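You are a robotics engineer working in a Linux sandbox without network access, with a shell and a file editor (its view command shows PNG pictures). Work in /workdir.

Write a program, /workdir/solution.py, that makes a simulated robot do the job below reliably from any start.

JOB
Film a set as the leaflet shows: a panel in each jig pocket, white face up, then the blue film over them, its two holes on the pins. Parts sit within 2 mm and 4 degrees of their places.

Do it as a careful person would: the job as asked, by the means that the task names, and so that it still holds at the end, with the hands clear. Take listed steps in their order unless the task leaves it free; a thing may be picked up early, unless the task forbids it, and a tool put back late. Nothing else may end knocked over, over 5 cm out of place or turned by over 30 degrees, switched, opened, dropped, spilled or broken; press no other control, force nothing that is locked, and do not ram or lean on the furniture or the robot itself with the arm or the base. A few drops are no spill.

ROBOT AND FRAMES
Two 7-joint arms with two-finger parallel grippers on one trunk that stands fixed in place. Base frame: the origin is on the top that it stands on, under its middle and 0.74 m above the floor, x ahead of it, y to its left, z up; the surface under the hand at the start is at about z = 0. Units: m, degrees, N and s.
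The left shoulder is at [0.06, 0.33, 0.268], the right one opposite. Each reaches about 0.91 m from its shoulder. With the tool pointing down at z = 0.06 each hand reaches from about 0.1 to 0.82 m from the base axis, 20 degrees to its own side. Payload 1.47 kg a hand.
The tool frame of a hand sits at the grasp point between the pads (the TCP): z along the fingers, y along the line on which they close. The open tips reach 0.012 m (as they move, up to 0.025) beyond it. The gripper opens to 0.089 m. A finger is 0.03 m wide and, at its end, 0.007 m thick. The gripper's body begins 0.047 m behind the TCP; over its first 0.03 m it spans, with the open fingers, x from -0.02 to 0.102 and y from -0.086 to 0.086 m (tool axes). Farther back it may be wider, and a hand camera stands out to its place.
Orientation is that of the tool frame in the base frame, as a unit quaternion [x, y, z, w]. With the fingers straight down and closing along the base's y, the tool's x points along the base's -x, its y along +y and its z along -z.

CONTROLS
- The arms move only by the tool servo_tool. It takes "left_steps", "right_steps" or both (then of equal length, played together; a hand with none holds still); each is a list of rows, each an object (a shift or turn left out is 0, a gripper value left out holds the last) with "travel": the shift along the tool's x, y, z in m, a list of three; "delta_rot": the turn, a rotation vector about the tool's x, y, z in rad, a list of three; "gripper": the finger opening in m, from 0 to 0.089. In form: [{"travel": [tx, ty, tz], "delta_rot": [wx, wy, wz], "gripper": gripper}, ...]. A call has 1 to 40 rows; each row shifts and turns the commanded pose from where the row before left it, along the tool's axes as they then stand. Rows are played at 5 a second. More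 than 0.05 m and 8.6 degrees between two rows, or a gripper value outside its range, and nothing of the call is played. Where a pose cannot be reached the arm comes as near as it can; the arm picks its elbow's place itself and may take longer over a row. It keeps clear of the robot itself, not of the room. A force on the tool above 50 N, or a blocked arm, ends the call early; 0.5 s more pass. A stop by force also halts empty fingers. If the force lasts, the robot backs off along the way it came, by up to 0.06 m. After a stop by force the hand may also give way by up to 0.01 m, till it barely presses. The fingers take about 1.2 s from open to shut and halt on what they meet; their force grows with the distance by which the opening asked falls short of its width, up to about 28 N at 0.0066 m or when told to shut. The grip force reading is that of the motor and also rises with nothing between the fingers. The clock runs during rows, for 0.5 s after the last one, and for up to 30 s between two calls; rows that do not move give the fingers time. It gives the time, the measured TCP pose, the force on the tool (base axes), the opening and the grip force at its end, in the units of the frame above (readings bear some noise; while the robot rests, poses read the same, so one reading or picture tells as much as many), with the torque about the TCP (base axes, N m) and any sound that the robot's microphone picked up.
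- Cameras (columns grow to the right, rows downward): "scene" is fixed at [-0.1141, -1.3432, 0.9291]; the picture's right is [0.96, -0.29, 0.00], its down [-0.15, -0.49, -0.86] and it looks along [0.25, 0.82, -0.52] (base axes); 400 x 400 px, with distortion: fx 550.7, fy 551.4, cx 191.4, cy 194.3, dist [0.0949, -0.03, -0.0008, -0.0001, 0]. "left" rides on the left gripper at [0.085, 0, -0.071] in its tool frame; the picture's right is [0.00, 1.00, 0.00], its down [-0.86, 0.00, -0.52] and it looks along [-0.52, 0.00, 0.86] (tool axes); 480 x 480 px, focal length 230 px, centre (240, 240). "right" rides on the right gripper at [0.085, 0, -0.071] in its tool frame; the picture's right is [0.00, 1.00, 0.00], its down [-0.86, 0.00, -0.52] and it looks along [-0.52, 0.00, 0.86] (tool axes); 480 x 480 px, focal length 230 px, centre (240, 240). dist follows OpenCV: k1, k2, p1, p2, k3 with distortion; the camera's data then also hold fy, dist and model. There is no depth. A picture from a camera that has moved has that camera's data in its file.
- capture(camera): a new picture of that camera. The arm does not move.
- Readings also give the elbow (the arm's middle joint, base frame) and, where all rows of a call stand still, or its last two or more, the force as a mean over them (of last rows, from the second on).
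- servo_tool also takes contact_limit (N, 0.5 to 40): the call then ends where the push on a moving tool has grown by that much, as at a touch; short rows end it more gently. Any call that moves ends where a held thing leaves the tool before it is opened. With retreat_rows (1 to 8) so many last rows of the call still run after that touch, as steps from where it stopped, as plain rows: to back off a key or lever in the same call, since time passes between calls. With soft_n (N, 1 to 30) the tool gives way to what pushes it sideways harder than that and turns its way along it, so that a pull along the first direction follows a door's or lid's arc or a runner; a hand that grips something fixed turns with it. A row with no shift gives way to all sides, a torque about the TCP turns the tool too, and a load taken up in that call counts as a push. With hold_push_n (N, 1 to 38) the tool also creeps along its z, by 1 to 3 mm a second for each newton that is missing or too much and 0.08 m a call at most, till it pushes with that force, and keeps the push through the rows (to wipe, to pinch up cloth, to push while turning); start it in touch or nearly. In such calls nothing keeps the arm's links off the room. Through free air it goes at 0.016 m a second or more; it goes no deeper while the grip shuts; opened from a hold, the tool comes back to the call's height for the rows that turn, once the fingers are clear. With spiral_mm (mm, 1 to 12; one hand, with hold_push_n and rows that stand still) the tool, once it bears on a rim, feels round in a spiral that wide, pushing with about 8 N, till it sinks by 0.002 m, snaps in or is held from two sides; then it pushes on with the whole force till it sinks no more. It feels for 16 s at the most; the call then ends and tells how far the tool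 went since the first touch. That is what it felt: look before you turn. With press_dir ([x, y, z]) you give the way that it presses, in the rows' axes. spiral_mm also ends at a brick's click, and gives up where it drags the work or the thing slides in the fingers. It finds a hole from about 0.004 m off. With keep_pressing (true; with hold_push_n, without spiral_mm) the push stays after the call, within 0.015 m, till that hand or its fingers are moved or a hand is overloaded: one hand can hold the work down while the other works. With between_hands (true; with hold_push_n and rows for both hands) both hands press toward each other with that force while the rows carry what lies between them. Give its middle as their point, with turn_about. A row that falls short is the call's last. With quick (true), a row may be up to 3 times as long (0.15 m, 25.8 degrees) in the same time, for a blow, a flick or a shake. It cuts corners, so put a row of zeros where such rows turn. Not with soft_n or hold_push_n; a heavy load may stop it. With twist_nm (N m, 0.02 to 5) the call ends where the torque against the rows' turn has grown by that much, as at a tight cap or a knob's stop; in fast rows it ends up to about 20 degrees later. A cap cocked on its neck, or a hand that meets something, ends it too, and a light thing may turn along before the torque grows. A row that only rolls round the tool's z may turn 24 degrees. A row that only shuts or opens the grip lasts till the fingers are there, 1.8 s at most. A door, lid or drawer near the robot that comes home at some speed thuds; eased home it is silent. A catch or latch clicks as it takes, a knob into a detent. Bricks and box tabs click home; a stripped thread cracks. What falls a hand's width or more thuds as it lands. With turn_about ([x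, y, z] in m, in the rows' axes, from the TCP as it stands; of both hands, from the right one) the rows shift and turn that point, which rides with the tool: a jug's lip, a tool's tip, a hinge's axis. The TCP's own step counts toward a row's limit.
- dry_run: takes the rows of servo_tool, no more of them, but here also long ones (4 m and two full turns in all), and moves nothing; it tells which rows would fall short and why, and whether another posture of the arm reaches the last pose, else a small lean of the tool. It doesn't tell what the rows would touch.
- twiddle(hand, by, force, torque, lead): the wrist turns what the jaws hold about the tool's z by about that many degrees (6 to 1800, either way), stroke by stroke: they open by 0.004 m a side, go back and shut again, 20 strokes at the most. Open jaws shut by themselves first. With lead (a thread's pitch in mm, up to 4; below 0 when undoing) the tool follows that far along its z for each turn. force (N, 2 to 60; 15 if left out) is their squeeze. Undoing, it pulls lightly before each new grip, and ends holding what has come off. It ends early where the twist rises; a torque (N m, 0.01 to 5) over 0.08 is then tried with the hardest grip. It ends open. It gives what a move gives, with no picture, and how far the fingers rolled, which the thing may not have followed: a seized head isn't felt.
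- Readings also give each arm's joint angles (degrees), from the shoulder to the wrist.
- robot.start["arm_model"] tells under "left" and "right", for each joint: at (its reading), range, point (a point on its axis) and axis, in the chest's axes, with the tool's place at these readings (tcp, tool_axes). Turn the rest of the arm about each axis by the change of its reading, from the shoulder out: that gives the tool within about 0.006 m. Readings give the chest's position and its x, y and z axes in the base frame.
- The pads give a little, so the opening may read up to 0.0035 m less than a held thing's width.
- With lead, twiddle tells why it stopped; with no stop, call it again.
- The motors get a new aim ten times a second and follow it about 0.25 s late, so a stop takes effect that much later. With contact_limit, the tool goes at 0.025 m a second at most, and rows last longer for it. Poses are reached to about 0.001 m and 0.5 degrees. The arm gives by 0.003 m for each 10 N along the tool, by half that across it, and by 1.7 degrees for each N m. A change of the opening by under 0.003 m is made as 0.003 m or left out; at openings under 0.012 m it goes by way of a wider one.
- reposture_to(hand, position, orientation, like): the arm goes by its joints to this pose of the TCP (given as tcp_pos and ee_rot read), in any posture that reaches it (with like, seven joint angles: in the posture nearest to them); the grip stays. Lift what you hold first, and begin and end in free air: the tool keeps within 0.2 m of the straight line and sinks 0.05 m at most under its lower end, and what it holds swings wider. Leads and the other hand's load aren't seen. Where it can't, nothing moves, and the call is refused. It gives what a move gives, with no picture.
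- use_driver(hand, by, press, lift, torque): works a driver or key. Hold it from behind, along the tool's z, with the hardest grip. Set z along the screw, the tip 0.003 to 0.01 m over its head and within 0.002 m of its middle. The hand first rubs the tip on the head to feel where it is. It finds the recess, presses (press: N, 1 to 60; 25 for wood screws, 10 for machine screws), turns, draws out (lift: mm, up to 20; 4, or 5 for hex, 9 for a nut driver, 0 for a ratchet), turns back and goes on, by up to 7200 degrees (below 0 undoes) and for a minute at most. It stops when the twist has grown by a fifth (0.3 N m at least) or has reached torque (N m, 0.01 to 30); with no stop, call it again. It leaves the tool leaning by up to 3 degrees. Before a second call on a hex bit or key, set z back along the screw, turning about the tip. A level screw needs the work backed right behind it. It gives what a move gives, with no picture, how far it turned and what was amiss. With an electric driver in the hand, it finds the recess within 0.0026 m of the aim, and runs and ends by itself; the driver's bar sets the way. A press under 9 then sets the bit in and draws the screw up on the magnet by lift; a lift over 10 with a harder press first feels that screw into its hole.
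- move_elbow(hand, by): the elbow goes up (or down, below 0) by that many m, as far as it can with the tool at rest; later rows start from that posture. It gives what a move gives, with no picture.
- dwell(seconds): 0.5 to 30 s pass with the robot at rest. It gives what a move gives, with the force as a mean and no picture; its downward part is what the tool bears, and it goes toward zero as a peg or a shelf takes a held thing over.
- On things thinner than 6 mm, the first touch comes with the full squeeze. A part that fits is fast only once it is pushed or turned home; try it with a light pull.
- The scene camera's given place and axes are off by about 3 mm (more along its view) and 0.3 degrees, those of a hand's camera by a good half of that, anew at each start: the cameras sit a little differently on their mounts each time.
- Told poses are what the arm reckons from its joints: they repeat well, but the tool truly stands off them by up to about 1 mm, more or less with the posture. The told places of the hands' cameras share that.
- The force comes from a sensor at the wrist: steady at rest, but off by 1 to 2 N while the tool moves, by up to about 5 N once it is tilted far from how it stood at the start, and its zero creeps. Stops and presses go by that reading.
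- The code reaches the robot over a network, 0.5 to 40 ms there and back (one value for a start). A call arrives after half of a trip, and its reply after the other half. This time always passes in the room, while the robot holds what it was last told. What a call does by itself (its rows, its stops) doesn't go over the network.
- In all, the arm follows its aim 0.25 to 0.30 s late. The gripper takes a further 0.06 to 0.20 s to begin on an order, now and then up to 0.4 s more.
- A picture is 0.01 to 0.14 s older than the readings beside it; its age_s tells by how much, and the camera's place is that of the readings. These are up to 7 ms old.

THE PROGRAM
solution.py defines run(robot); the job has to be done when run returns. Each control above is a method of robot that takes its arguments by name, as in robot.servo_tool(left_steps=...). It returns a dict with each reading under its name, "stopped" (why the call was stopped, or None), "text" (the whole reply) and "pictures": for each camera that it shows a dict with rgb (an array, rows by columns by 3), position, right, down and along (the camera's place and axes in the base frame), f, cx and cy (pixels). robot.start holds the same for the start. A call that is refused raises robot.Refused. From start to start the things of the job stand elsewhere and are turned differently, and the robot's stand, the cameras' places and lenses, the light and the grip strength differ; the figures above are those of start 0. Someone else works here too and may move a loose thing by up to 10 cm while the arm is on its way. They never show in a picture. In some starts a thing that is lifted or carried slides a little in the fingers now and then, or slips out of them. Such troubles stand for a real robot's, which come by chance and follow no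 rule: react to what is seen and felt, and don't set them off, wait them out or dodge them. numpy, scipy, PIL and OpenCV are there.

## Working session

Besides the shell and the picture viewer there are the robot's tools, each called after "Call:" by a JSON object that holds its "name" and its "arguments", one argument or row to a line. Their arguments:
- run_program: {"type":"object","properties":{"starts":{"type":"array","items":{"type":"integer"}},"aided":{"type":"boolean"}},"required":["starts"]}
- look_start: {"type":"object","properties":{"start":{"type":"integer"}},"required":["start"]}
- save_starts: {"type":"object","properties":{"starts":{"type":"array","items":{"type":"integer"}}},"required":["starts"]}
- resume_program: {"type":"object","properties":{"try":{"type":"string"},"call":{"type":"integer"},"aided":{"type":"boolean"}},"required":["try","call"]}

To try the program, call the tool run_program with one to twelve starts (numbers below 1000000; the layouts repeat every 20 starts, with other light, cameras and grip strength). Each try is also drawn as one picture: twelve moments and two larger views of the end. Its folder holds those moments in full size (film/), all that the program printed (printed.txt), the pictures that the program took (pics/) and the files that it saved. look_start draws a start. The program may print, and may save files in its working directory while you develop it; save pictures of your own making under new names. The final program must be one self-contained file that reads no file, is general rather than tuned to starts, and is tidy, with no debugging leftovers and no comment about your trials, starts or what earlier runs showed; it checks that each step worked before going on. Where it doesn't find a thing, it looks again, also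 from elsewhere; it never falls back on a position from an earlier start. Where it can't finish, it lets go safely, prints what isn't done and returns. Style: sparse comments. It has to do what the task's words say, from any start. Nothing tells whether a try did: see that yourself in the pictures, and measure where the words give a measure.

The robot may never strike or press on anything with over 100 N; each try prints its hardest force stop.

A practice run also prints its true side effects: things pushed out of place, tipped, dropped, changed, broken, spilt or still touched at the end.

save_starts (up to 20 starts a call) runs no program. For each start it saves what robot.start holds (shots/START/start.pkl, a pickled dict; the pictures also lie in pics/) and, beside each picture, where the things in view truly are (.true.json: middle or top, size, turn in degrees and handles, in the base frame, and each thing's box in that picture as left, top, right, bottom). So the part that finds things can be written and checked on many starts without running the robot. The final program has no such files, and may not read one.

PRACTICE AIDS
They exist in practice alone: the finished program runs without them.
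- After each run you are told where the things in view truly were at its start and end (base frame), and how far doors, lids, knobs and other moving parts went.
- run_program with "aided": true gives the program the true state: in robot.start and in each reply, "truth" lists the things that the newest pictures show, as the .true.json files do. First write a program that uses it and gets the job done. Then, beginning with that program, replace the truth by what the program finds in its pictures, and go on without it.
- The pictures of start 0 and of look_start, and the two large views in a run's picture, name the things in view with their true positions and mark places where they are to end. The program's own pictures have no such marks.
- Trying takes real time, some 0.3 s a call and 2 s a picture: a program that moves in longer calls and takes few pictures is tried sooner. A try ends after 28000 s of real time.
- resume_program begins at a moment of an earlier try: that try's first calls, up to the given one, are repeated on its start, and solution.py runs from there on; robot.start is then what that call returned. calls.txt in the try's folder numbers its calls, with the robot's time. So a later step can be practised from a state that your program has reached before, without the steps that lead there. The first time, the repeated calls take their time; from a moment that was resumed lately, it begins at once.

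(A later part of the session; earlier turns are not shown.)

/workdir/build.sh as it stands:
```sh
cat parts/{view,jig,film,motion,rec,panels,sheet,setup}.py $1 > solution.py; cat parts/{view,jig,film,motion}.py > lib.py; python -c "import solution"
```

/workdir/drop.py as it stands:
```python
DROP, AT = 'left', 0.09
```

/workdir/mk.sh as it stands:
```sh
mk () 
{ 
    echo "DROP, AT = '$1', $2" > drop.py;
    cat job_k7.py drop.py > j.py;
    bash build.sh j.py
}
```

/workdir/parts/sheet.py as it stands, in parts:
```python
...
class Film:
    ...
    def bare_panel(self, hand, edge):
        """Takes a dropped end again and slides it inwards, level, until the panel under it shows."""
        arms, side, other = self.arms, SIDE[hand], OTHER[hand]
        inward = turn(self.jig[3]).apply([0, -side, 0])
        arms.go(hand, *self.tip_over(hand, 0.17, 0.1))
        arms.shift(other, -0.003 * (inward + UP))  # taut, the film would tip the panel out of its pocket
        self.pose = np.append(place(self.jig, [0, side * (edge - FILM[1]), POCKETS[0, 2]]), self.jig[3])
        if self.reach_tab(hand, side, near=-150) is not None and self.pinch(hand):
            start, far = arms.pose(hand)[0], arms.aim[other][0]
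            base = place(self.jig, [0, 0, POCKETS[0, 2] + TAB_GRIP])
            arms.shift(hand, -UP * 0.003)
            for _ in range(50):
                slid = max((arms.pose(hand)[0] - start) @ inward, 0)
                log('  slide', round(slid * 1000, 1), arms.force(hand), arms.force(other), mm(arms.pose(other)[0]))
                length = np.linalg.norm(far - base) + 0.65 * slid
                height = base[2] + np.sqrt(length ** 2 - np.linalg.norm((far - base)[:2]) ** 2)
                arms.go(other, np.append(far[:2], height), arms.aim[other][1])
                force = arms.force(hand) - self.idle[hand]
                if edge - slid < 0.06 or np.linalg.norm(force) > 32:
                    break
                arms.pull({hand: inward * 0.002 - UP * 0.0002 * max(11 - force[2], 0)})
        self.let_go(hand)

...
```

Call:
{"name": "resume_program", "arguments": {
  "try": "063_start71",
  "call": 245,
  "aided": true
}}

```text
start 71: the program ran to its end; ended at 490 s after 111 calls; force stops 1, the hardest at 50 N; side effects: none; picture: runs/090_start71/film.png
truly, at the start (base frame, m): framed light panel middle [0.419, 0.351, 0.014], turned -90.0 degrees; framed light panel middle [0.415, 0.253, 0.014], turned -94.0 degrees; framed light panel middle [0.349, 0.352, 0.014], turned -92.0 degrees; framed light panel middle [0.35, 0.246, 0.014], turned -91.0 degrees; framed light panel middle [0.277, 0.343, 0.014], turned -84.0 degrees; framed light panel middle [0.282, 0.247, 0.014], turned -90.0 degrees; blue tabbed film middle [0.56, -0.441, 0.013], turned -44.0 degrees; filming leaflet middle [0.573, 0.04, 0.133], turned -91.0 degrees
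truly, at the end (base frame, m): framed light panel middle [0.294, -0.017, 0.014], turned -90.0 degrees; framed light panel middle [0.407, 0.077, 0.014], turned -90.0 degrees; framed light panel middle [0.35, -0.016, 0.014], turned -90.0 degrees; framed light panel middle [0.406, -0.016, 0.014], turned -90.0 degrees; framed light panel middle [0.295, 0.076, 0.014], turned -90.0 degrees; framed light panel middle [0.35, 0.076, 0.014], turned -90.0 degrees; blue tabbed film middle [0.32, -0.216, 0.019], turned -90.0 degrees; filming leaflet middle [0.573, 0.04, 0.133], turned -91.0 degrees
holds [True, False] [350.6 -75.   89. ]
  ring (array([ 1.59, 11.65,  3.16]), array([ 2.23, 12.09,  0.  ]))
  film edge 0.09499999999999999 held at [350.4 135.7  89.6]
  film edge 0.056999999999999953 held at [350.4 132.9 132.9]
  [short] right [350.83 -44.86  32.36] 6.6 0.2  [-10.6, 16.0, 52.8, 141.2, -25.2, 31.3, 152.7]
lay False
end [('b', 320, -216, 19), ('f', 294, -17, 14), ('f', 295, 76, 14), ('f', 350, -16, 14), ('f', 350, 76, 14), ('f', 406, -16, 14), ('f', 407, 77, 14)]
```

```bash
cd /workdir && grep -a -E "slide|press|peeled" runs/$(ls runs | tail -1)/log.txt | cut -c1-110; source mk.sh; mk right 0.09
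```

```text
  slide 0.1 [-1.9  1.3  4.8] [ 1.   0.7 -0.1] [350.5 132.7  86.1]
  slide 0.2 [-3.  -1.9  8.4] [ 1.4  0.6 -0.2] [350.6 132.7  86.1]
  slide 0.5 [-2.7 -6.7 11.6] [ 1.9  0.5 -0.3] [350.6 132.7  86.1]
  slide 0.6 [-3.1 -9.6 13.2] [ 1.5  0.5 -0.4] [350.9 132.6  87.3]
  slide 1.0 [ -2.7 -13.9  14.5] [ 2.   0.7 -0.3] [350.8 132.1  87.2]
  slide 1.3 [ -4.6 -17.9  16.6] [ 2.1  0.6 -0.3] [350.8 132.1  87.2]
  slide 9.2 [-1.6  5.9  0. ] [2.1 1.4 2. ] [351.5 132.2  89. ]
  slide 7.5 [-2.1 -1.9  4.2] [ 2.4  0.6 -0.1] [350.9 132.1 100.4]
  slide 8.6 [-4.3 -6.6  9.6] [ 2.2  0.6 -0.1] [351.2 132.   98.2]
  slide 9.0 [ -4.9 -10.1  10.9] [ 2.8  0.6 -0.2] [350.9 132.3  99.2]
  slide 8.8 [ -4.1 -12.   11.3] [ 2.9  0.6 -0.1] [350.9 132.4  99.2]
  slide 9.2 [ -6.1 -16.2  13.9] [ 2.9  0.5 -0.1] [350.9 132.4  99.2]
  slide 18.4 [-5.2 -3.1  9.9] [2.3 0.5 0. ] [350.6 132.5  99.1]
  slide 18.6 [-5.1 -5.8 12.5] [ 2.3  0.4 -0.2] [351.  132.  111.6]
  slide 19.0 [-4.1 -9.5 13.2] [ 2.6  0.5 -0.2] [351.  132.  111.6]
  slide 19.3 [ -5.2 -13.   14.3] [ 2.8  0.5 -0.2] [351.  132.1 111.6]
  slide 19.5 [ -5.5 -15.9  15.5] [ 2.3  0.5 -0.3] [351.2 132.2 112.7]
  slide 27.5 [-2.7 -4.7  8.5] [ 3.9  0.5 -0.8] [351.4 132.2 113. ]
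  slide 27.6 [-3.5 -7.8 10.5] [ 4.  -1.3 -3.3] [350.4 132.  120.7]
  slide 28.0 [ -4.9 -13.4  15.3] [ 3.9 -1.4 -3.5] [350.8 131.7 120.7]
  slide 29.6 [ -5.  -13.8  15.7] [ 3.1  0.6 -0.2] [351.  132.1 122. ]
  slide 30.4 [ -4.6 -16.2  15.4] [ 3.4  0.4 -0.2] [351.1 132.8 124.2]
  slide 38.4 [-3.6 -3.9  8.5] [ 2.8  0.5 -0.2] [350.7 132.2 124.4]
  press [ 0.37 -0.04 -0.46] [-5.8 -5.8 19.2]
  peeled [351.2  89.7 229.1] [ 0.5  0.5 -0.5] [-3.2 -5.9 18.7]
```

Call:
{"name": "resume_program", "arguments": {
  "try": "063_start71",
  "call": 245,
  "aided": true
}}

```text
start 71: the program ran to its end; ended at 478 s after 98 calls; force stops 0; side effects: none; picture: runs/091_start71/film.png
truly, at the start (base frame, m): framed light panel middle [0.419, 0.351, 0.014], turned -90.0 degrees; framed light panel middle [0.415, 0.253, 0.014], turned -94.0 degrees; framed light panel middle [0.349, 0.352, 0.014], turned -92.0 degrees; framed light panel middle [0.35, 0.246, 0.014], turned -91.0 degrees; framed light panel middle [0.277, 0.343, 0.014], turned -84.0 degrees; framed light panel middle [0.282, 0.247, 0.014], turned -90.0 degrees; blue tabbed film middle [0.56, -0.441, 0.013], turned -44.0 degrees; filming leaflet middle [0.573, 0.04, 0.133], turned -91.0 degrees
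truly, at the end (base frame, m): framed light panel middle [0.294, -0.016, 0.014], turned -90.0 degrees; framed light panel middle [0.407, 0.077, 0.014], turned -90.0 degrees; framed light panel middle [0.35, -0.017, 0.014], turned -90.0 degrees; framed light panel middle [0.406, -0.016, 0.014], turned -90.0 degrees; framed light panel middle [0.295, 0.076, 0.014], turned -90.0 degrees; framed light panel middle [0.35, 0.076, 0.014], turned -90.0 degrees; blue tabbed film middle [0.32, -0.217, 0.019], turned -90.0 degrees; filming leaflet middle [0.573, 0.04, 0.133], turned -91.0 degrees
holds [True, False] [350.3 -72.3 108.9]
  film edge 0.08799999999999998 held at [350.7 132.6 109. ]
  film edge 0.059999999999999956 held at [350.7 129.3 136.9]
  [short] right [350.84 -46.36  32.36] 6.7 0.4  [-15.4, 17.9, 57.2, 141.0, -29.2, 32.1, 155.5]
lay False
end [('b', 320, -217, 19), ('f', 294, -16, 14), ('f', 295, 76, 14), ('f', 350, -17, 14), ('f', 350, 76, 14), ('f', 406, -16, 14), ('f', 407, 77, 14)]
```

```bash
cd /workdir && source mk.sh; mk left 0.05
```

```text
(no output)
```

Call:
{"name": "resume_program", "arguments": {
  "try": "063_start71",
  "call": 245,
  "aided": true
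}}

```text
start 71: the program ran to its end; ended at 488 s after 119 calls; force stops 0; side effects: none; picture: runs/092_start71/film.png
truly, at the start (base frame, m): framed light panel middle [0.419, 0.351, 0.014], turned -90.0 degrees; framed light panel middle [0.415, 0.253, 0.014], turned -94.0 degrees; framed light panel middle [0.349, 0.352, 0.014], turned -92.0 degrees; framed light panel middle [0.35, 0.246, 0.014], turned -91.0 degrees; framed light panel middle [0.277, 0.343, 0.014], turned -84.0 degrees; framed light panel middle [0.282, 0.247, 0.014], turned -90.0 degrees; blue tabbed film middle [0.56, -0.441, 0.013], turned -44.0 degrees; filming leaflet middle [0.573, 0.04, 0.133], turned -91.0 degrees
truly, at the end (base frame, m): framed light panel middle [0.295, -0.016, 0.014], turned -90.0 degrees; framed light panel middle [0.407, 0.076, 0.014], turned -90.0 degrees; framed light panel middle [0.35, -0.016, 0.014], turned -90.0 degrees; framed light panel middle [0.406, -0.016, 0.014], turned -90.0 degrees; framed light panel middle [0.294, 0.076, 0.014], turned -90.0 degrees; framed light panel middle [0.35, 0.076, 0.014], turned -90.0 degrees; blue tabbed film middle [0.352, -0.23, 0.019], turned -102.0 degrees; filming leaflet middle [0.573, 0.04, 0.133], turned -91.0 degrees
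holds [False, True] [346.2 135.   75.1]
  ring None
  film edge 0.102 held at [344.6 -75.4  76.1]
  film edge 0.058999999999999955 held at [344.6 -72.1 135. ]
  [short] left [350.46 105.64  32.36] 6.4 0.3  [-65.8, -14.0, 107.1, 148.9, 27.3, 30.0, 107.7]
lay False
end [('b', 352, -230, 19), ('f', 294, 76, 14), ('f', 295, -16, 14), ('f', 350, -16, 14), ('f', 350, 76, 14), ('f', 406, -16, 14), ('f', 407, 76, 14)]
```

```bash
cd /workdir && source mk.sh; mk left 0.09
```

```text
(no output)
```

Call:
{"name": "resume_program", "arguments": {
  "try": "063_start71",
  "call": 245,
  "aided": true
}}

```text
start 71: the program ran to its end; ended at 472 s after 95 calls; force stops 0; side effects: none; picture: runs/093_start71/film.png
truly, at the start (base frame, m): framed light panel middle [0.419, 0.351, 0.014], turned -90.0 degrees; framed light panel middle [0.415, 0.253, 0.014], turned -94.0 degrees; framed light panel middle [0.349, 0.352, 0.014], turned -92.0 degrees; framed light panel middle [0.35, 0.246, 0.014], turned -91.0 degrees; framed light panel middle [0.277, 0.343, 0.014], turned -84.0 degrees; framed light panel middle [0.282, 0.247, 0.014], turned -90.0 degrees; blue tabbed film middle [0.56, -0.441, 0.013], turned -44.0 degrees; filming leaflet middle [0.573, 0.04, 0.133], turned -91.0 degrees
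truly, at the end (base frame, m): framed light panel middle [0.295, -0.016, 0.014], turned -90.0 degrees; framed light panel middle [0.407, 0.076, 0.014], turned -90.0 degrees; framed light panel middle [0.35, -0.016, 0.014], turned -90.0 degrees; framed light panel middle [0.406, -0.016, 0.014], turned -90.0 degrees; framed light panel middle [0.295, 0.076, 0.014], turned -90.0 degrees; framed light panel middle [0.351, 0.076, 0.014], turned -90.0 degrees; blue tabbed film middle [0.353, -0.229, 0.019], turned -102.0 degrees; filming leaflet middle [0.573, 0.04, 0.133], turned -91.0 degrees
holds [False, True] [350.6 132.4 109. ]
  film edge 0.08699999999999998 held at [350.6 -73.1 109. ]
  film edge 0.06099999999999996 held at [350.6 -69.8 136. ]
  [short] left [350.45 107.64  32.36] 6.5 0.4  [-62.7, -17.5, 104.3, 148.3, 33.9, 32.1, 102.6]
lay False
end [('b', 353, -229, 19), ('f', 295, -16, 14), ('f', 295, 76, 14), ('f', 350, -16, 14), ('f', 351, 76, 14), ('f', 406, -16, 14), ('f', 407, 76, 14)]
```

```bash
cd /workdir && sed -i 's/- UP \* 0.0002 \* max(11 - force\[2\], 0)})/+ UP * 0.0002 * (force[2] - 11)})/' parts/sheet.py && grep -n "force\[2\] - 11" parts/sheet.py; source mk.sh; mk right 0.05
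```

```text
276:                arms.pull({hand: inward * 0.002 + UP * 0.0002 * (force[2] - 11)})
```

Call:
{"name": "resume_program", "arguments": {
  "try": "063_start71",
  "call": 245,
  "aided": true
}}

```text
start 71: the program ran to its end; ended at 494 s after 120 calls; force stops 0; side effects: none; picture: runs/094_start71/film.png
truly, at the start (base frame, m): framed light panel middle [0.419, 0.351, 0.014], turned -90.0 degrees; framed light panel middle [0.415, 0.253, 0.014], turned -94.0 degrees; framed light panel middle [0.349, 0.352, 0.014], turned -92.0 degrees; framed light panel middle [0.35, 0.246, 0.014], turned -91.0 degrees; framed light panel middle [0.277, 0.343, 0.014], turned -84.0 degrees; framed light panel middle [0.282, 0.247, 0.014], turned -90.0 degrees; blue tabbed film middle [0.56, -0.441, 0.013], turned -44.0 degrees; filming leaflet middle [0.573, 0.04, 0.133], turned -91.0 degrees
truly, at the end (base frame, m): framed light panel middle [0.295, -0.016, 0.014], turned -90.0 degrees; framed light panel middle [0.406, 0.076, 0.014], turned -90.0 degrees; framed light panel middle [0.35, -0.017, 0.014], turned -90.0 degrees; framed light panel middle [0.406, -0.016, 0.014], turned -90.0 degrees; framed light panel middle [0.295, 0.076, 0.014], turned -90.0 degrees; framed light panel middle [0.35, 0.077, 0.014], turned -90.0 degrees; blue tabbed film middle [0.32, -0.214, 0.019], turned -90.0 degrees; filming leaflet middle [0.573, 0.04, 0.133], turned -91.0 degrees
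holds [True, False] [344.6 -75.6  76. ]
  ring None
  film edge 0.102 held at [346.7 135.5  74.5]
  film edge 0.06499999999999996 held at [346.1 132.3 130.1]
  [short] right [350.85 -51.36  32.36] 6.4 0.1  [-11.7, 15.4, 53.2, 141.8, -24.4, 31.2, 151.5]
lay False
end [('b', 320, -214, 19), ('f', 295, -16, 14), ('f', 295, 76, 14), ('f', 350, -17, 14), ('f', 350, 77, 14), ('f', 406, -16, 14), ('f', 406, 76, 14)]
```

```bash
cd /workdir && source mk.sh; mk left 0.0435
```

```text
(no output)
```

Call:
{"name": "resume_program", "arguments": {
  "try": "063_start71",
  "call": 245,
  "aided": true
}}

```text
start 71: the program ran to its end; ended at 399 s after 74 calls; force stops 0; side effects: none; picture: runs/095_start71/film.png
truly, at the start (base frame, m): framed light panel middle [0.419, 0.351, 0.014], turned -90.0 degrees; framed light panel middle [0.415, 0.253, 0.014], turned -94.0 degrees; framed light panel middle [0.349, 0.352, 0.014], turned -92.0 degrees; framed light panel middle [0.35, 0.246, 0.014], turned -91.0 degrees; framed light panel middle [0.277, 0.343, 0.014], turned -84.0 degrees; framed light panel middle [0.282, 0.247, 0.014], turned -90.0 degrees; blue tabbed film middle [0.56, -0.441, 0.013], turned -44.0 degrees; filming leaflet middle [0.573, 0.04, 0.133], turned -91.0 degrees
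truly, at the end (base frame, m): blue tabbed film middle [0.35, 0.03, 0.028], turned -90.0 degrees
holds [True, True] [346.7 133.8  69.8]
  ring (array([ 2.09, -4.95,  7.56]), array([ 0.57, -0.36, -0.  ]))
  ring (array([1.76, 6.01, 9.16]), array([-0.12,  0.2 , -0.  ]))
lay True
```

```bash
cd /workdir && source mk.sh; mk right 0.065
```

```text
(no output)
```

Call:
{"name": "resume_program", "arguments": {
  "try": "063_start71",
  "call": 245,
  "aided": true
}}

```text
start 71: the program ran to its end; ended at 484 s after 106 calls; force stops 0; side effects: none; picture: runs/096_start71/film.png
truly, at the start (base frame, m): framed light panel middle [0.419, 0.351, 0.014], turned -90.0 degrees; framed light panel middle [0.415, 0.253, 0.014], turned -94.0 degrees; framed light panel middle [0.349, 0.352, 0.014], turned -92.0 degrees; framed light panel middle [0.35, 0.246, 0.014], turned -91.0 degrees; framed light panel middle [0.277, 0.343, 0.014], turned -84.0 degrees; framed light panel middle [0.282, 0.247, 0.014], turned -90.0 degrees; blue tabbed film middle [0.56, -0.441, 0.013], turned -44.0 degrees; filming leaflet middle [0.573, 0.04, 0.133], turned -91.0 degrees
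truly, at the end (base frame, m): framed light panel middle [0.294, -0.016, 0.014], turned -90.0 degrees; framed light panel middle [0.406, 0.076, 0.014], turned -90.0 degrees; framed light panel middle [0.35, -0.016, 0.014], turned -90.0 degrees; framed light panel middle [0.406, -0.016, 0.014], turned -90.0 degrees; framed light panel middle [0.294, 0.077, 0.014], turned -90.0 degrees; framed light panel middle [0.349, 0.077, 0.014], turned -90.0 degrees; blue tabbed film middle [0.321, -0.216, 0.019], turned -90.0 degrees; filming leaflet middle [0.573, 0.04, 0.133], turned -91.0 degrees
holds [True, False] [350.6 -75.   89. ]
  ring (array([ 1.59, 11.65,  3.16]), array([ 2.23, 12.09,  0.  ]))
  film edge 0.09499999999999999 held at [350.4 135.7  89.6]
  film edge 0.057999999999999954 held at [349.9 132.4 131.6]
  [short] right [350.83 -44.86  32.36] 6.5 0.4  [-10.7, 16.0, 52.9, 141.2, -25.5, 31.3, 153.1]
lay False
end [('b', 321, -216, 19), ('f', 294, -16, 14), ('f', 294, 77, 14), ('f', 349, 77, 14), ('f', 350, -16, 14), ('f', 406, -16, 14), ('f', 406, 76, 14)]
```

```bash
cd /workdir && cp -r parts parts_096 && python clean.py && wc -l solution.py && sed -n 1,520p solution.py
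```

```text
unused {'__init__', 'run', '_'}
1318 lines; []
leftovers []
1317 solution.py
"""Lays six light panels into the jig's pockets, then the blue film over them on the jig's pins."""
import itertools
from collections import namedtuple

import cv2
import numpy as np
from scipy.ndimage import gaussian_filter1d
from scipy.optimize import least_squares
from scipy.spatial.transform import Rotation as Rot

UP = np.array([0.0, 0.0, 1.0])
CAMERA_PLACE = np.array([0.085, 0.0, -0.071])
CAMERA_AXES = np.array([[0, 1, 0], [-0.8563, 0, -0.5165], [-0.5165, 0, 0.8563]])


def turn(yaw):
    return Rot.from_euler('z', yaw, degrees=True)


def down(yaw=0.0, pitch=0.0, roll=0.0):
    """Tool orientation with the fingers down; at yaw 0 the camera is on the robot's side."""
    return turn(yaw) * Rot.from_quat([0, 1, 0, 0]) * Rot.from_euler('YX', [pitch, roll], degrees=True)


def wrap(angle, period=360.0):
    return (angle + period / 2) % period - period / 2


def attitude(pose):
    """A pose is (x, y, z, yaw), with two tilts after that if the thing isn't level."""
    return Rot.from_euler('ZYX', [*pose[3:], 0, 0][:3], degrees=True)


def place(pose, points):
    return attitude(pose).apply(points) + np.asarray(pose[:3])


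def pose_of(position, rot):
    return np.concatenate([position, rot.as_euler('ZYX', degrees=True)])


def tip_reach(opening):
    """How far the fingertips stand out beyond the TCP."""
    return np.sqrt(0.0539 ** 2 - (opening / 2 - 0.0095) ** 2) - 0.0287


def box_corners(xs, ys, zs):
    return np.array([[x, y, z] for x in xs for y in ys for z in zs], float)


class View:
    """A hand camera's picture. `mount` is how far the camera truly sits off its told place, in its own axes."""

    def __init__(self, pic, tool, opening, mount):
        self.rgb = np.ascontiguousarray(pic['rgb'][:, :, :3])
        self.grey = self.rgb.min(axis=2).astype(np.float32)
        _, green, blue = cv2.split(cv2.GaussianBlur(self.rgb.astype(np.float32), (0, 0), 0.7))
        self.blue = np.clip((blue - green) / (blue + 10), 0.02, 0.18) / 0.16 - 0.125
        self.f, self.centre = pic['f'], np.array([pic['cx'], pic['cy']]) - 0.5
        self.axes = np.array([pic['right'], pic['down'], pic['along']], float)
        self.pos = pic['position'] + mount @ self.axes
        self.tcp, self.rot = tool
        self.free = self.unhidden(opening)

    def project(self, points):
        local = (np.asarray(points) - self.pos) @ self.axes.T
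        return self.centre + self.f * local[..., :2] / np.maximum(local[..., 2:], 1e-4)

    def ray(self, pixel):
        flat = (np.asarray(pixel, float) - self.centre) / self.f
        return np.concatenate([flat, np.ones_like(flat[..., :1])], axis=-1) @ self.axes

    def on_plane(self, pixel, z):
        ray = self.ray(pixel)
        return self.pos + ray * (z - self.pos[2]) / np.minimum(ray[..., 2:], -1e-3)

    def outline(self, points):
        """Mask of the pixels that the convex hull of some points covers."""
        mask = np.zeros(self.grey.shape, np.uint8)
        hull = cv2.convexHull(np.clip(self.project(points), -5000, 5000).round().astype(np.int32))
        return cv2.fillConvexPoly(mask, hull, 1) > 0

    def unhidden(self, opening):
        half, tip = opening / 2, tip_reach(opening)
        hidden = np.zeros(self.grey.shape, bool)
        hidden[392:] = True
        for side in (-1, 1):
            for ys, zs in (((half - 0.003, half + 0.010), (tip - 0.05, tip + 0.002)),
                           ((half - 0.003, half + 0.016), (tip - 0.05, tip - 0.015)),
                           ((half - 0.003, half + 0.024), (tip - 0.06, tip - 0.035)),
                           ((half, 0.09), (tip - 0.075, tip - 0.055))):
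                part = box_corners((-0.017, 0.018), side * np.array(ys), zs)
                hidden |= self.outline(self.tcp + self.rot.apply(part))
        return (~hidden).astype(np.float32)

    def sample(self, image, points):
        pixels = self.project(points).astype(np.float32)
        return cv2.remap(image, pixels[..., 0], pixels[..., 1], cv2.INTER_LINEAR)


class Grid:
    """A level raster in the base frame: rows run along its x, columns along its y."""

    def __init__(self, pose, half, cell):
        self.pose, self.cell = np.array(pose, float), cell
        self.middle = np.round(np.array(half) / cell)
        rows, cols = np.indices((2 * self.middle + 1).astype(int))
        self.points = self.at(rows.ravel(), cols.ravel()).reshape(*rows.shape, 3)

    def at(self, row, col):
        return place(self.pose, np.stack([row - self.middle[0], col - self.middle[1], 0 * row], axis=-1) * self.cell)


def edge_pixels(view, points, along):
    """Pixels of points on edges, and the picture's direction across each edge."""
    pixels = view.project(points)
    tangent = view.project(points + along * 0.001) - pixels
    return pixels, tangent[:, ::-1] * [1, -1] / (np.linalg.norm(tangent, axis=1, keepdims=True) + 1e-9)


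def find_edges(view, image, points, normals, reach, least, free=None):
    """Seeks a fall in brightness along each normal: which have one, its pixel and its direction there."""
    count = 31
    offsets = np.linspace(-reach, reach, count)
    lines = points[:, None] + normals[:, None] * offsets[None, :, None]
    along = np.cross(normals, UP)[:, None] * 0.0008
    profile = np.mean([view.sample(image, lines + k * along) for k in (-1, 0, 1)], axis=0)
    seen = view.sample(view.free if free is None else free, lines).min(axis=1) > 0.99
    fall = -gaussian_filter1d(profile, 1.5, axis=1, order=1, mode='nearest')
    peak = fall.argmax(axis=1)
    weight = np.maximum(fall - 0.5 * fall.max(axis=1, keepdims=True), 0) + 1e-9
    weight *= np.abs(np.arange(count) - peak[:, None]) <= 6
    found = points + normals * (weight @ offsets / weight.sum(axis=1))[:, None]
    good = seen & (peak > 1) & (peak < count - 2) & (profile[:, :4].mean(axis=1) - profile[:, -4:].mean(axis=1) > least)
    return good, *edge_pixels(view, found, np.cross(normals, UP))


def rectangle_edges(half_x, half_y, margin, spacing):
    """Points along the four sides of a level rectangle, with their outward normals."""
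    points, normals = [], []
    for axis, (out, length) in enumerate(((half_x, half_y), (half_y, half_x))):
        for side in (-1, 1):
            for s in np.linspace(margin - length, length - margin, int(2 * (length - margin) / spacing) + 1):
                point, normal = np.zeros(3), np.zeros(3)
                point[axis], point[1 - axis], normal[axis] = side * out, s, side
                points.append(point)
                normals.append(normal)
    return np.array(points), np.array(normals)


# The jig: x runs away from the robot, z from the table. Each pocket is two lipped blocks.
POCKETS = np.array([[x, y, 0.015] for x in (0.056, 0.0, -0.056) for y in (0.0465, -0.0465)])
PLATE_TOP, FLOOR, LIP = 0.006, 0.012, 0.0144
BLOCK = (0.0225, 0.014)
PANEL_WIDTH, PANEL_LENGTH, FACE = 0.038, 0.077, (0.0179, 0.0374)


def jig_edges():
    points, normals, tops = [], [], []
    for pocket in POCKETS:
        for side in (-1, 1):
            p, n = rectangle_edges(*BLOCK, 0.004, 0.004)
            points.append(p + [pocket[0], pocket[1] + side * 2 * BLOCK[1], 0])
            normals.append(n)
            tops.append(np.where(n[:, 1] == -side, FLOOR, LIP))
    return np.concatenate(points), np.concatenate(normals), np.concatenate(tops)


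def match(grid, image, seen, template):
    """Best correlation of a template with the seen part of a raster, and where its middle then lies."""
    def total(values, weights):
        return cv2.filter2D(values * seen, -1, weights.astype(np.float32), borderType=cv2.BORDER_CONSTANT)

    whole = np.ones_like(template)
    count = np.maximum(total(1, whole), 1)
    mean, level = total(image, whole) / count, total(1, template) / count
    spread = (total(image ** 2, whole) / count - mean ** 2) * (total(1, template ** 2) / count - level ** 2)
    score = (total(image, template) / count - mean * level) / np.sqrt(np.maximum(spread, 1e-4)) * count / whole.size
    row, col = np.unravel_index(score.argmax(), score.shape)
    return score[row, col], grid.at(row, col)


def mosaic(views, grid, channel):
    """Mean of a channel of some views on a raster, and where any of them sees it."""
    weights = [(view.sample(view.free, grid.points) > 0.99).astype(np.float32) for view in views]
    total = sum(view.sample(channel(view), grid.points) * w for view, w in zip(views, weights))
    return total / np.maximum(sum(weights), 1), np.minimum(sum(weights), 1)


def spot_jig(view):
    """Rough pose of the jig from the pattern of its pale blocks, with the score of that pattern."""
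    best = (-1, None)
    brightness = np.log(view.rgb[:, :, 2].astype(np.float32) + 20)
    u, v = np.meshgrid(np.arange(-44, 45) * 0.002, np.arange(-48, 49) * 0.002, indexing='ij')
    off_u, off_v = (np.abs(wrap(u, 0.056)), np.abs(np.abs(np.abs(v) - 0.0465) - 0.028))
    template = 1.0 * ((off_u < BLOCK[0]) & (off_v < BLOCK[1]))
    for yaw in sorted(range(-24, 25, 4), key=abs):
        grid = Grid((0.32, -0.03, FLOOR, yaw), (0.3, 0.45), 0.002)
        image, seen = mosaic([view], grid, lambda view: brightness)
        score, middle = match(grid, image, seen, template)
        if score > best[0]:
            best = (score, np.array([middle[0], middle[1], 0.0, yaw]))
    return best


def fit_jig(view, pose, reaches=(0.003, 0.002), hidden=None):
    """The jig's pose as this view has it, or None."""
    points, normals, tops = jig_edges()
    free = view.free if hidden is None else view.free * ~hidden
    pose = np.array(pose, float)
    for reach in reaches:
        outward = turn(pose[3]).apply(normals)
        facing = ((view.pos - place(pose, points)) * outward).sum(axis=1) > 0
        points[:, 2] = np.where(facing, PLATE_TOP, tops)
        good, pixels, across = find_edges(view, view.grey, place(pose, points), outward, reach, 18, free)
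        if min((good & (normals[:, axis] != 0)).sum() for axis in (0, 1)) < 15:
            return None
        fit = least_squares(lambda q: ((view.project(place(q, points)) - pixels) * across).sum(axis=1)[good],
                            pose, loss='cauchy', f_scale=0.4, x_scale=[0.001, 0.001, 0.001, 1])
        pose = fit.x
    return pose if np.median(np.abs(fit.fun)) < 0.6 and abs(pose[2]) < 0.008 else None


def spot_panels(view, middle, half):
    """Poses of the white panel faces in a patch of the table."""
    grid = Grid((middle[0], middle[1], POCKETS[0, 2], 0), half, 0.001)
    image, seen = mosaic([view], grid, lambda view: view.grey)
    found = []
    for level in (0.62, 0.8, 0.9):
        white = ((image > level * np.percentile(image[seen > 0], 99)) & (seen > 0)).astype(np.uint8)
        white = cv2.morphologyEx(white, cv2.MORPH_OPEN, np.ones((5, 5), np.uint8))
        for contour in cv2.findContours(white, cv2.RETR_EXTERNAL, cv2.CHAIN_APPROX_SIMPLE)[0]:
            (col, row), (width, length), angle = cv2.minAreaRect(contour)
            if width > length:
                width, length, angle = length, width, angle + 90
            if 30 < width < 45 and 64 < length < 86 and cv2.contourArea(contour) > 0.85 * width * length:
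                pose = np.append(grid.at(row, col), wrap(90 - angle, 180))
                if all(np.linalg.norm(pose[:2] - other[:2]) > 0.02 for other in found):
                    found.append(pose)
    return found


def face_edges(view, points, normals, along, reach):
    """The first step down in brightness on the way out over a panel's rim."""
    step, lag = np.linalg.norm(points.mean(axis=0) - view.pos) / view.f / 3, 8
    offsets = np.arange(-reach - lag * step, reach, step)
    lines = points[:, None] + normals[:, None] * offsets[None, :, None]
    profile = np.mean([view.sample(view.grey, lines + k * 3 * step * along[:, None]) for k in range(-3, 4)], axis=0) + 1
    margin = profile[:, lag:] / profile[:, :-lag] - 0.91
    first, rows = (margin < 0).argmax(axis=1), np.arange(len(points))
    before, after = margin[rows, first - 1], margin[rows, first]
    found = points + normals * (offsets[lag + first] + step * after / np.maximum(before - after, 1e-6))[:, None]
    return first > 0, *edge_pixels(view, found, along)


def fit_face(view, pose, reaches, firm):
    """Pose of a panel's white face, or None; `firm` weighs the height given, per mm."""
    points, normals = rectangle_edges(*FACE, 0.004, 0.002)
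    given = np.array([*pose, 0, 0][:6], float)
    q = np.append(given, 0.0)
    for reach in reaches:
        rot = attitude(q[:6])
        along = rot.apply(np.cross(normals, UP))
        good, pixels, across = face_edges(view, place(q[:6], points), rot.apply(normals), along, reach)
        if good.sum() < 30:
            return None

        def misfit(q):
            error = view.project(place(q[:6], points[good] + normals[good] * q[6])) - pixels[good]
            return np.concatenate([(error * across[good]).sum(axis=1),
                                   [(q[2] - given[2]) * 1000 * firm, q[6] * 3000], (q[4:6] - given[4:]) * 0.1])

        fit = least_squares(misfit, q, loss='soft_l1' if reach > 0.004 else 'cauchy', f_scale=0.5,
                            x_scale=[0.001, 0.001, 0.001, 1, 1, 1, 0.001])
        q = fit.x
    close = np.zeros(len(points), bool)
    close[good] = np.abs(fit.fun[:-4]) < 0.9
    sides = sorted(close[(normals == side).all(axis=1)].mean() for side in np.unique(normals, axis=0))
    middle = view.sample(view.grey, place(q[:6], np.outer(np.linspace(-0.033, 0.033, 17), [0, 1, 0]))[None])[0]
    even = np.abs(np.diff(np.log(middle + 1))).max() < 0.3
    tilted = np.abs(q[4:6] - given[4:]).max() > 2.5
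    return q[:6] if sides[0] > (0.55 if tilted else 0.25) and sides[1] > 0.4 and even else None


def fit_panel(view, pose, firm=0.15):
    """Seeks a panel close to a pose first, so that a pocket's rim isn't taken for its own."""
    fit = fit_face(view, pose, (0.003, 0.002, 0.0012), firm)
    return fit_face(view, pose, (0.011, 0.005, 0.003, 0.0015), firm) if fit is None else fit


# The film: it has the jig's axes when it lies right, with a tab and a hole at each end.
FILM = (0.080, 0.106)
HOLE = np.array([-0.056, 0.098, 0.0])
RING = 0.006
GLARE = 235
FLAP = np.array([0.008, -0.0055, 0.0])  # from a tab's foot to the middle of its grey flap on the film


def end_of(film, side):
    return np.append(place(film, [0, side * FILM[1], 0]), film[3])


def spot_film(views, middle, half):
    """Rough pose of the film, up to half a turn, and how well its shape matches. Glare moves between views."""
    best = (-1, None)
    grid = Grid((middle[0], middle[1], 0.005, 0), (half, half), 0.004)
    seen = [view.sample(view.free, grid.points) > 0.99 for view in views]
    blue = np.max([view.sample(view.blue, grid.points) * free for view, free in zip(views, seen)], axis=0)
    u, v = np.meshgrid(*[np.arange(-38, 39) * 0.004] * 2, indexing='ij')
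    for yaw in range(-90, 90, 4):
        cos, sin = np.cos(np.radians(yaw)), np.sin(np.radians(yaw))
        out = np.maximum(np.abs(cos * u + sin * v) - FILM[0], np.abs(cos * v - sin * u) - FILM[1])
        template = np.where(out < 0, 1.0, -1.0 * (out < 0.02)) / (out < 0).sum()
        score = cv2.filter2D(blue, -1, template, borderType=cv2.BORDER_CONSTANT)
        row, col = np.unravel_index(score.argmax(), score.shape)
        if score[row, col] > best[0]:
            best = (score[row, col], np.append(grid.at(row, col), yaw))
    return best


def fit_outline(views, pose, points, normals, reaches, firm):
    """Fits points of the film's rim to the ends of the blue. Gives the pose and which points agree with it."""
    given, pose = pose[2], np.array(pose, float)
    for reach in reaches:
        outward = attitude(pose).apply(normals)
        edges = [find_edges(view, view.blue, place(pose, points), outward, reach, 0.3) for view in views]

        def errors(q):
            return [((view.project(place(q, points)) - pixels) * across).sum(axis=1) * good
                    for view, (good, pixels, across) in zip(views, edges)]

        pose = least_squares(lambda q: np.append(errors(q), (q[2] - given) * 1000 * firm), pose,
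                             loss='soft_l1' if reach > 0.007 else 'cauchy', x_scale=[0.001, 0.001, 0.001, 1]).x
    return pose, np.any([good & (np.abs(error) < 2.5) for error, (good, _, _) in zip(errors(pose), edges)], axis=0)


def fit_end(views, end, side):
    """Pose of the foot of one tab, from the film's rim around it, or None."""
    points, normals = rectangle_edges(*FILM, 0.006, 0.003)
    points[:, 1] -= side * FILM[1]
    keep = (np.abs(points[:, 1]) < 0.06) & (np.abs(points[:, 0]) > 0.022)
    pose, agree = fit_outline(views, end, points[keep], normals[keep], (0.009, 0.005), 0.3)
    shares = [agree[normals[keep] @ way > 0.5].mean() for way in ([0, side, 0], [1, 0, 0], [-1, 0, 0])]
    return pose if shares[0] > 0.35 and max(shares[1:]) > 0.35 else None


def spot_flap(view, middle, yaw, side):
    """Where near a point a tab's grey flap makes a notch in the blue, or None."""
    u, v = np.meshgrid(np.arange(-44, 45) * 0.0005, np.arange(-20, 21) * 0.0005 * side, indexing='ij')
    band = (v > -0.0055) & (v < 0.002)
    grid = Grid((*middle, yaw), (0.047, 0.04), 0.0005)
    film = view.sample(np.maximum(view.blue, (view.grey > GLARE) | (view.free < 1)), grid.points)
    flap, *around = [cv2.filter2D(film, -1, part / part.sum())[44:-44, 20:-20]
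                     for part in (band & (np.abs(u) < 0.016), band & (u >= 0.016), band & (u <= -0.016), v <= -0.0055)]
    score = (np.mean(around, axis=0) + np.min(around, axis=0)) / 2 - flap
    row, col = np.unravel_index(score.argmax(), score.shape)
    return grid.at(row + 44, col + 20) if score[row, col] > 0.5 else None


def fit_flap(views, end, side):
    """Corrects a tab's foot by crossing the lines of sight to its flap, and tells if two views agree on it."""
    middle = place(end, FLAP * [1, side, 1])
    for _ in range(3):
        spots = [(view, spot_flap(view, middle, end[3], side)) for view in views]
        sights = [(view, (spot - view.pos) / np.linalg.norm(spot - view.pos))
                  for view, spot in spots if spot is not None][-2:]
        if not sights:
            return end, False
        across = [np.eye(3) - np.outer(ray, ray) for _, ray in sights]
        eyes = [plane @ view.pos for plane, (view, _) in zip(across, sights)]
        middle = np.linalg.solve(sum(across) + 1e-5 * np.eye(3), sum(eyes) + 1e-5 * middle)
    agree = len(sights) == 2 and np.linalg.norm(across[0] @ middle - eyes[0]) < 0.002
    last = sights[-1][0]
    foot = last.on_plane(last.project(middle), max(middle[2], 0.001)) - turn(end[3]).apply(FLAP * [1, side, 1])
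    plausible = np.linalg.norm(foot - end[:3]) < 0.04 and foot[2] < 0.045
    return (np.append(foot, end[3]), agree) if plausible else (end, False)


def ring_tones(view, centre, half):
    """Places near a point and, for a ring at each, the tones of its hole, of its six sectors and of their surround."""
    grid = Grid((*centre, 0), (half + 0.01, half + 0.01), 0.0005)
    image = view.sample(np.log(view.grey + 20), grid.points)
    u, v = np.meshgrid(*[np.arange(-20, 21) * 0.0005] * 2, indexing='ij')
    radius, sector = np.hypot(u, v), (np.arctan2(v, u) // (np.pi / 3)) % 6
    seen = view.sample(view.free, grid.points)[20:-20, 20:-20] > 0.99

    def tone(mask):
        return cv2.filter2D(image, -1, mask / mask.sum())[20:-20, 20:-20] * seen

    ring, around = [np.array([tone((radius > low) & (radius < high) & (sector == k)) for k in range(6)])
                    for low, high in ((0.0035, 0.0055), (0.0068, 0.009))]
    return grid.points[20:-20, 20:-20], tone(radius < 0.0025), ring, around


def ring_contrast(view, centre):
    """How well a pale ring near a point stands out from blue all round it."""
    _, _, ring, around = ring_tones(view, centre, 0.009)
    return np.sort(ring - around, axis=0)[:3].mean(axis=0).max()


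def read_film(views, rough):
    """The film's pose, with its holes' side told apart, or None."""
    film, agree = fit_outline(views, rough, *rectangle_edges(*FILM, 0.008, 0.005), (0.016, 0.008, 0.005), 0.3)
    turns = [film + [0, 0, 0, yaw] for yaw in (0, 180)]
    scores = [sum(max(ring_contrast(view, place(pose, HOLE * [1, side, 1])) for view in views) for side in (1, -1))
              for pose in turns]
    if agree.mean() < 0.4 or abs(scores[0] - scores[1]) < 0.15:
        return None
    film[3] = wrap(turns[int(scores[1] > scores[0])][3])
    return film


def fit_ring(view, centre):
    """Middle of the pale ring round a hole, its depth judged by its width; or None. Glare beside it is paler still."""
    places, hole, tones, around = ring_tones(view, centre, 0.014)
    open_tones = np.sort(tones, axis=0)[2:]  # a pin can hide two sectors
    score = np.minimum(open_tones[0] - hole, 0.5) + 0.5 * (tones - around).mean(axis=0) - np.ptp(open_tones, axis=0)
    if score.max() < 0.4:
        return None
    angles = np.radians(np.arange(0, 360, 10))
    normals = np.stack([np.cos(angles), np.sin(angles), 0 * angles], axis=1)
    ring = np.append(places.reshape(-1, 3)[score.argmax()], 0.0)

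    def rim(q):
        return q[:3] + RING * normals * [1 - q[3], 1, 1]

    for reach in (0.002, 0.0015):
        good, pixels, across = find_edges(view, view.grey, rim(ring), normals, reach, 15)
        glare, glare_pixels, _ = find_edges(view, -view.grey, rim(ring), normals, reach, 12)
        good, pixels[glare] = good | glare, glare_pixels[glare]
        if good.sum() < 23:
            return None
        fit = least_squares(lambda q: np.append(((view.project(rim(q)) - pixels) * across).sum(axis=1)[good],
                                                (q[2] - centre[2]) * 20),
                            ring, loss='cauchy', f_scale=0.3, x_scale=[0.001, 0.001, 0.001, 0.1])
        ring = fit.x
    return ring[:3] if np.median(np.abs(fit.fun)) < 0.22 and -0.08 < ring[3] < 0.12 else None


SHOULDER = {'left': np.array([0.06, 0.33]), 'right': np.array([0.06, -0.33])}
SIDE = {'left': 1, 'right': -1}
OTHER = {'left': 'right', 'right': 'left'}
SHOULDER_HEIGHT = 0.268
FLANGE = 0.247  # from the TCP back to the wrist
WALL = 0.78
CLEAR = 0.31  # a hand this high passes over everything on the table


def excess(*terms):
    return sum(max(term, 0) ** 2 for term in terms)


def polar(hand, position):
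    dx, dy = position[:2] - SHOULDER[hand]
    return np.hypot(dx, dy), np.degrees(np.arctan2(dy, dx))


def heading(rot):
    across = rot.apply([0, 1, 0])
    return np.degrees(np.arctan2(-across[0], across[1]))


def within_reach(hand, position, rot):
    """The position, drawn towards the shoulder as far as it takes to keep the arm bent."""
    out = position - rot.apply([0, 0, FLANGE]) - [*SHOULDER[hand], SHOULDER_HEIGHT]
    room = np.sqrt(0.68 ** 2 - out[2] ** 2) / np.linalg.norm(out[:2])
    return position - out * [1, 1, 0] * max(1 - room, 0)


def wrist(hand, position, yaw, near=0.0):
    """About what the last joint reads with the elbow up; past its range the elbow has to swing out."""
    return near + wrap(SIDE[hand] * (yaw - polar(hand, position)[1]) - 180 - near)


class Arms:
    """Moves the hands in the base frame, keeping track of the pose that each was last told."""

    def __init__(self, robot):
        self.robot, self.state = robot, robot.start
        self.aim = {hand: self.pose(hand) for hand in SIDE}
        self.mount = {hand: np.zeros(3) for hand in SIDE}
        self.fence, self.leaflet = 0.3, None

    def keep_off_leaflet(self, jig):
        """The leaflet stands somewhere in a strip behind the jig."""
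        self.fence, self.leaflet = jig[0] + 0.03, jig[:2] + [0.14, 0]

    def strain(self, hand, position, rot, near=0.0):
        """How awkward a pose is for the arm, and how close it comes to the columns, the leaflet or the wall."""
        radius = np.linalg.norm(position - rot.apply([0, 0, FLANGE]) - [*SHOULDER[hand], SHOULDER_HEIGHT])
        parts = position, position + rot.apply(CAMERA_PLACE)
        gap = min(min(excess(self.leaflet[0] - x, abs(y - self.leaflet[1]) - 0.33) ** 0.5, WALL - x)
                  for x, y, _ in parts)
        column = min(polar(owner, p)[0] for owner in SIDE for p in parts)
        return excess((0.26 - radius) / 0.025, (radius - 0.64) / 0.03, (0.1 - gap) / 0.06, (0.16 - column) / 0.012,
                      (abs(wrist(hand, position, heading(rot), near)) - 170) / 15)

    def reached(self, hand, position):
        return np.linalg.norm(self.pose(hand)[0] - position) < 0.005

    def pose(self, hand):
        return np.array(self.state[hand + '_tcp_pos']), Rot.from_quat(self.state[hand + '_ee_rot'])

    def force(self, hand):
        return np.array(self.state[hand + '_force'])

    def opening(self, hand):
        return self.state[hand + '_gripper_width']

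    def squeezes(self, hand):
        return self.state[hand + '_gripper_force'] > 4

    def look(self, hand):
        picture = self.robot.capture(camera=hand)['pictures'][hand]
        return View(picture, self.pose(hand), self.opening(hand), self.mount[hand])

    def look_down(self, hand, spot, height, yaw, pitch=0):
        """A picture from that height which has the spot well clear of the fingers."""
        rot = down(yaw, pitch)
        ray = rot.apply(np.array([0, -0.3, 1]) @ CAMERA_AXES)
```

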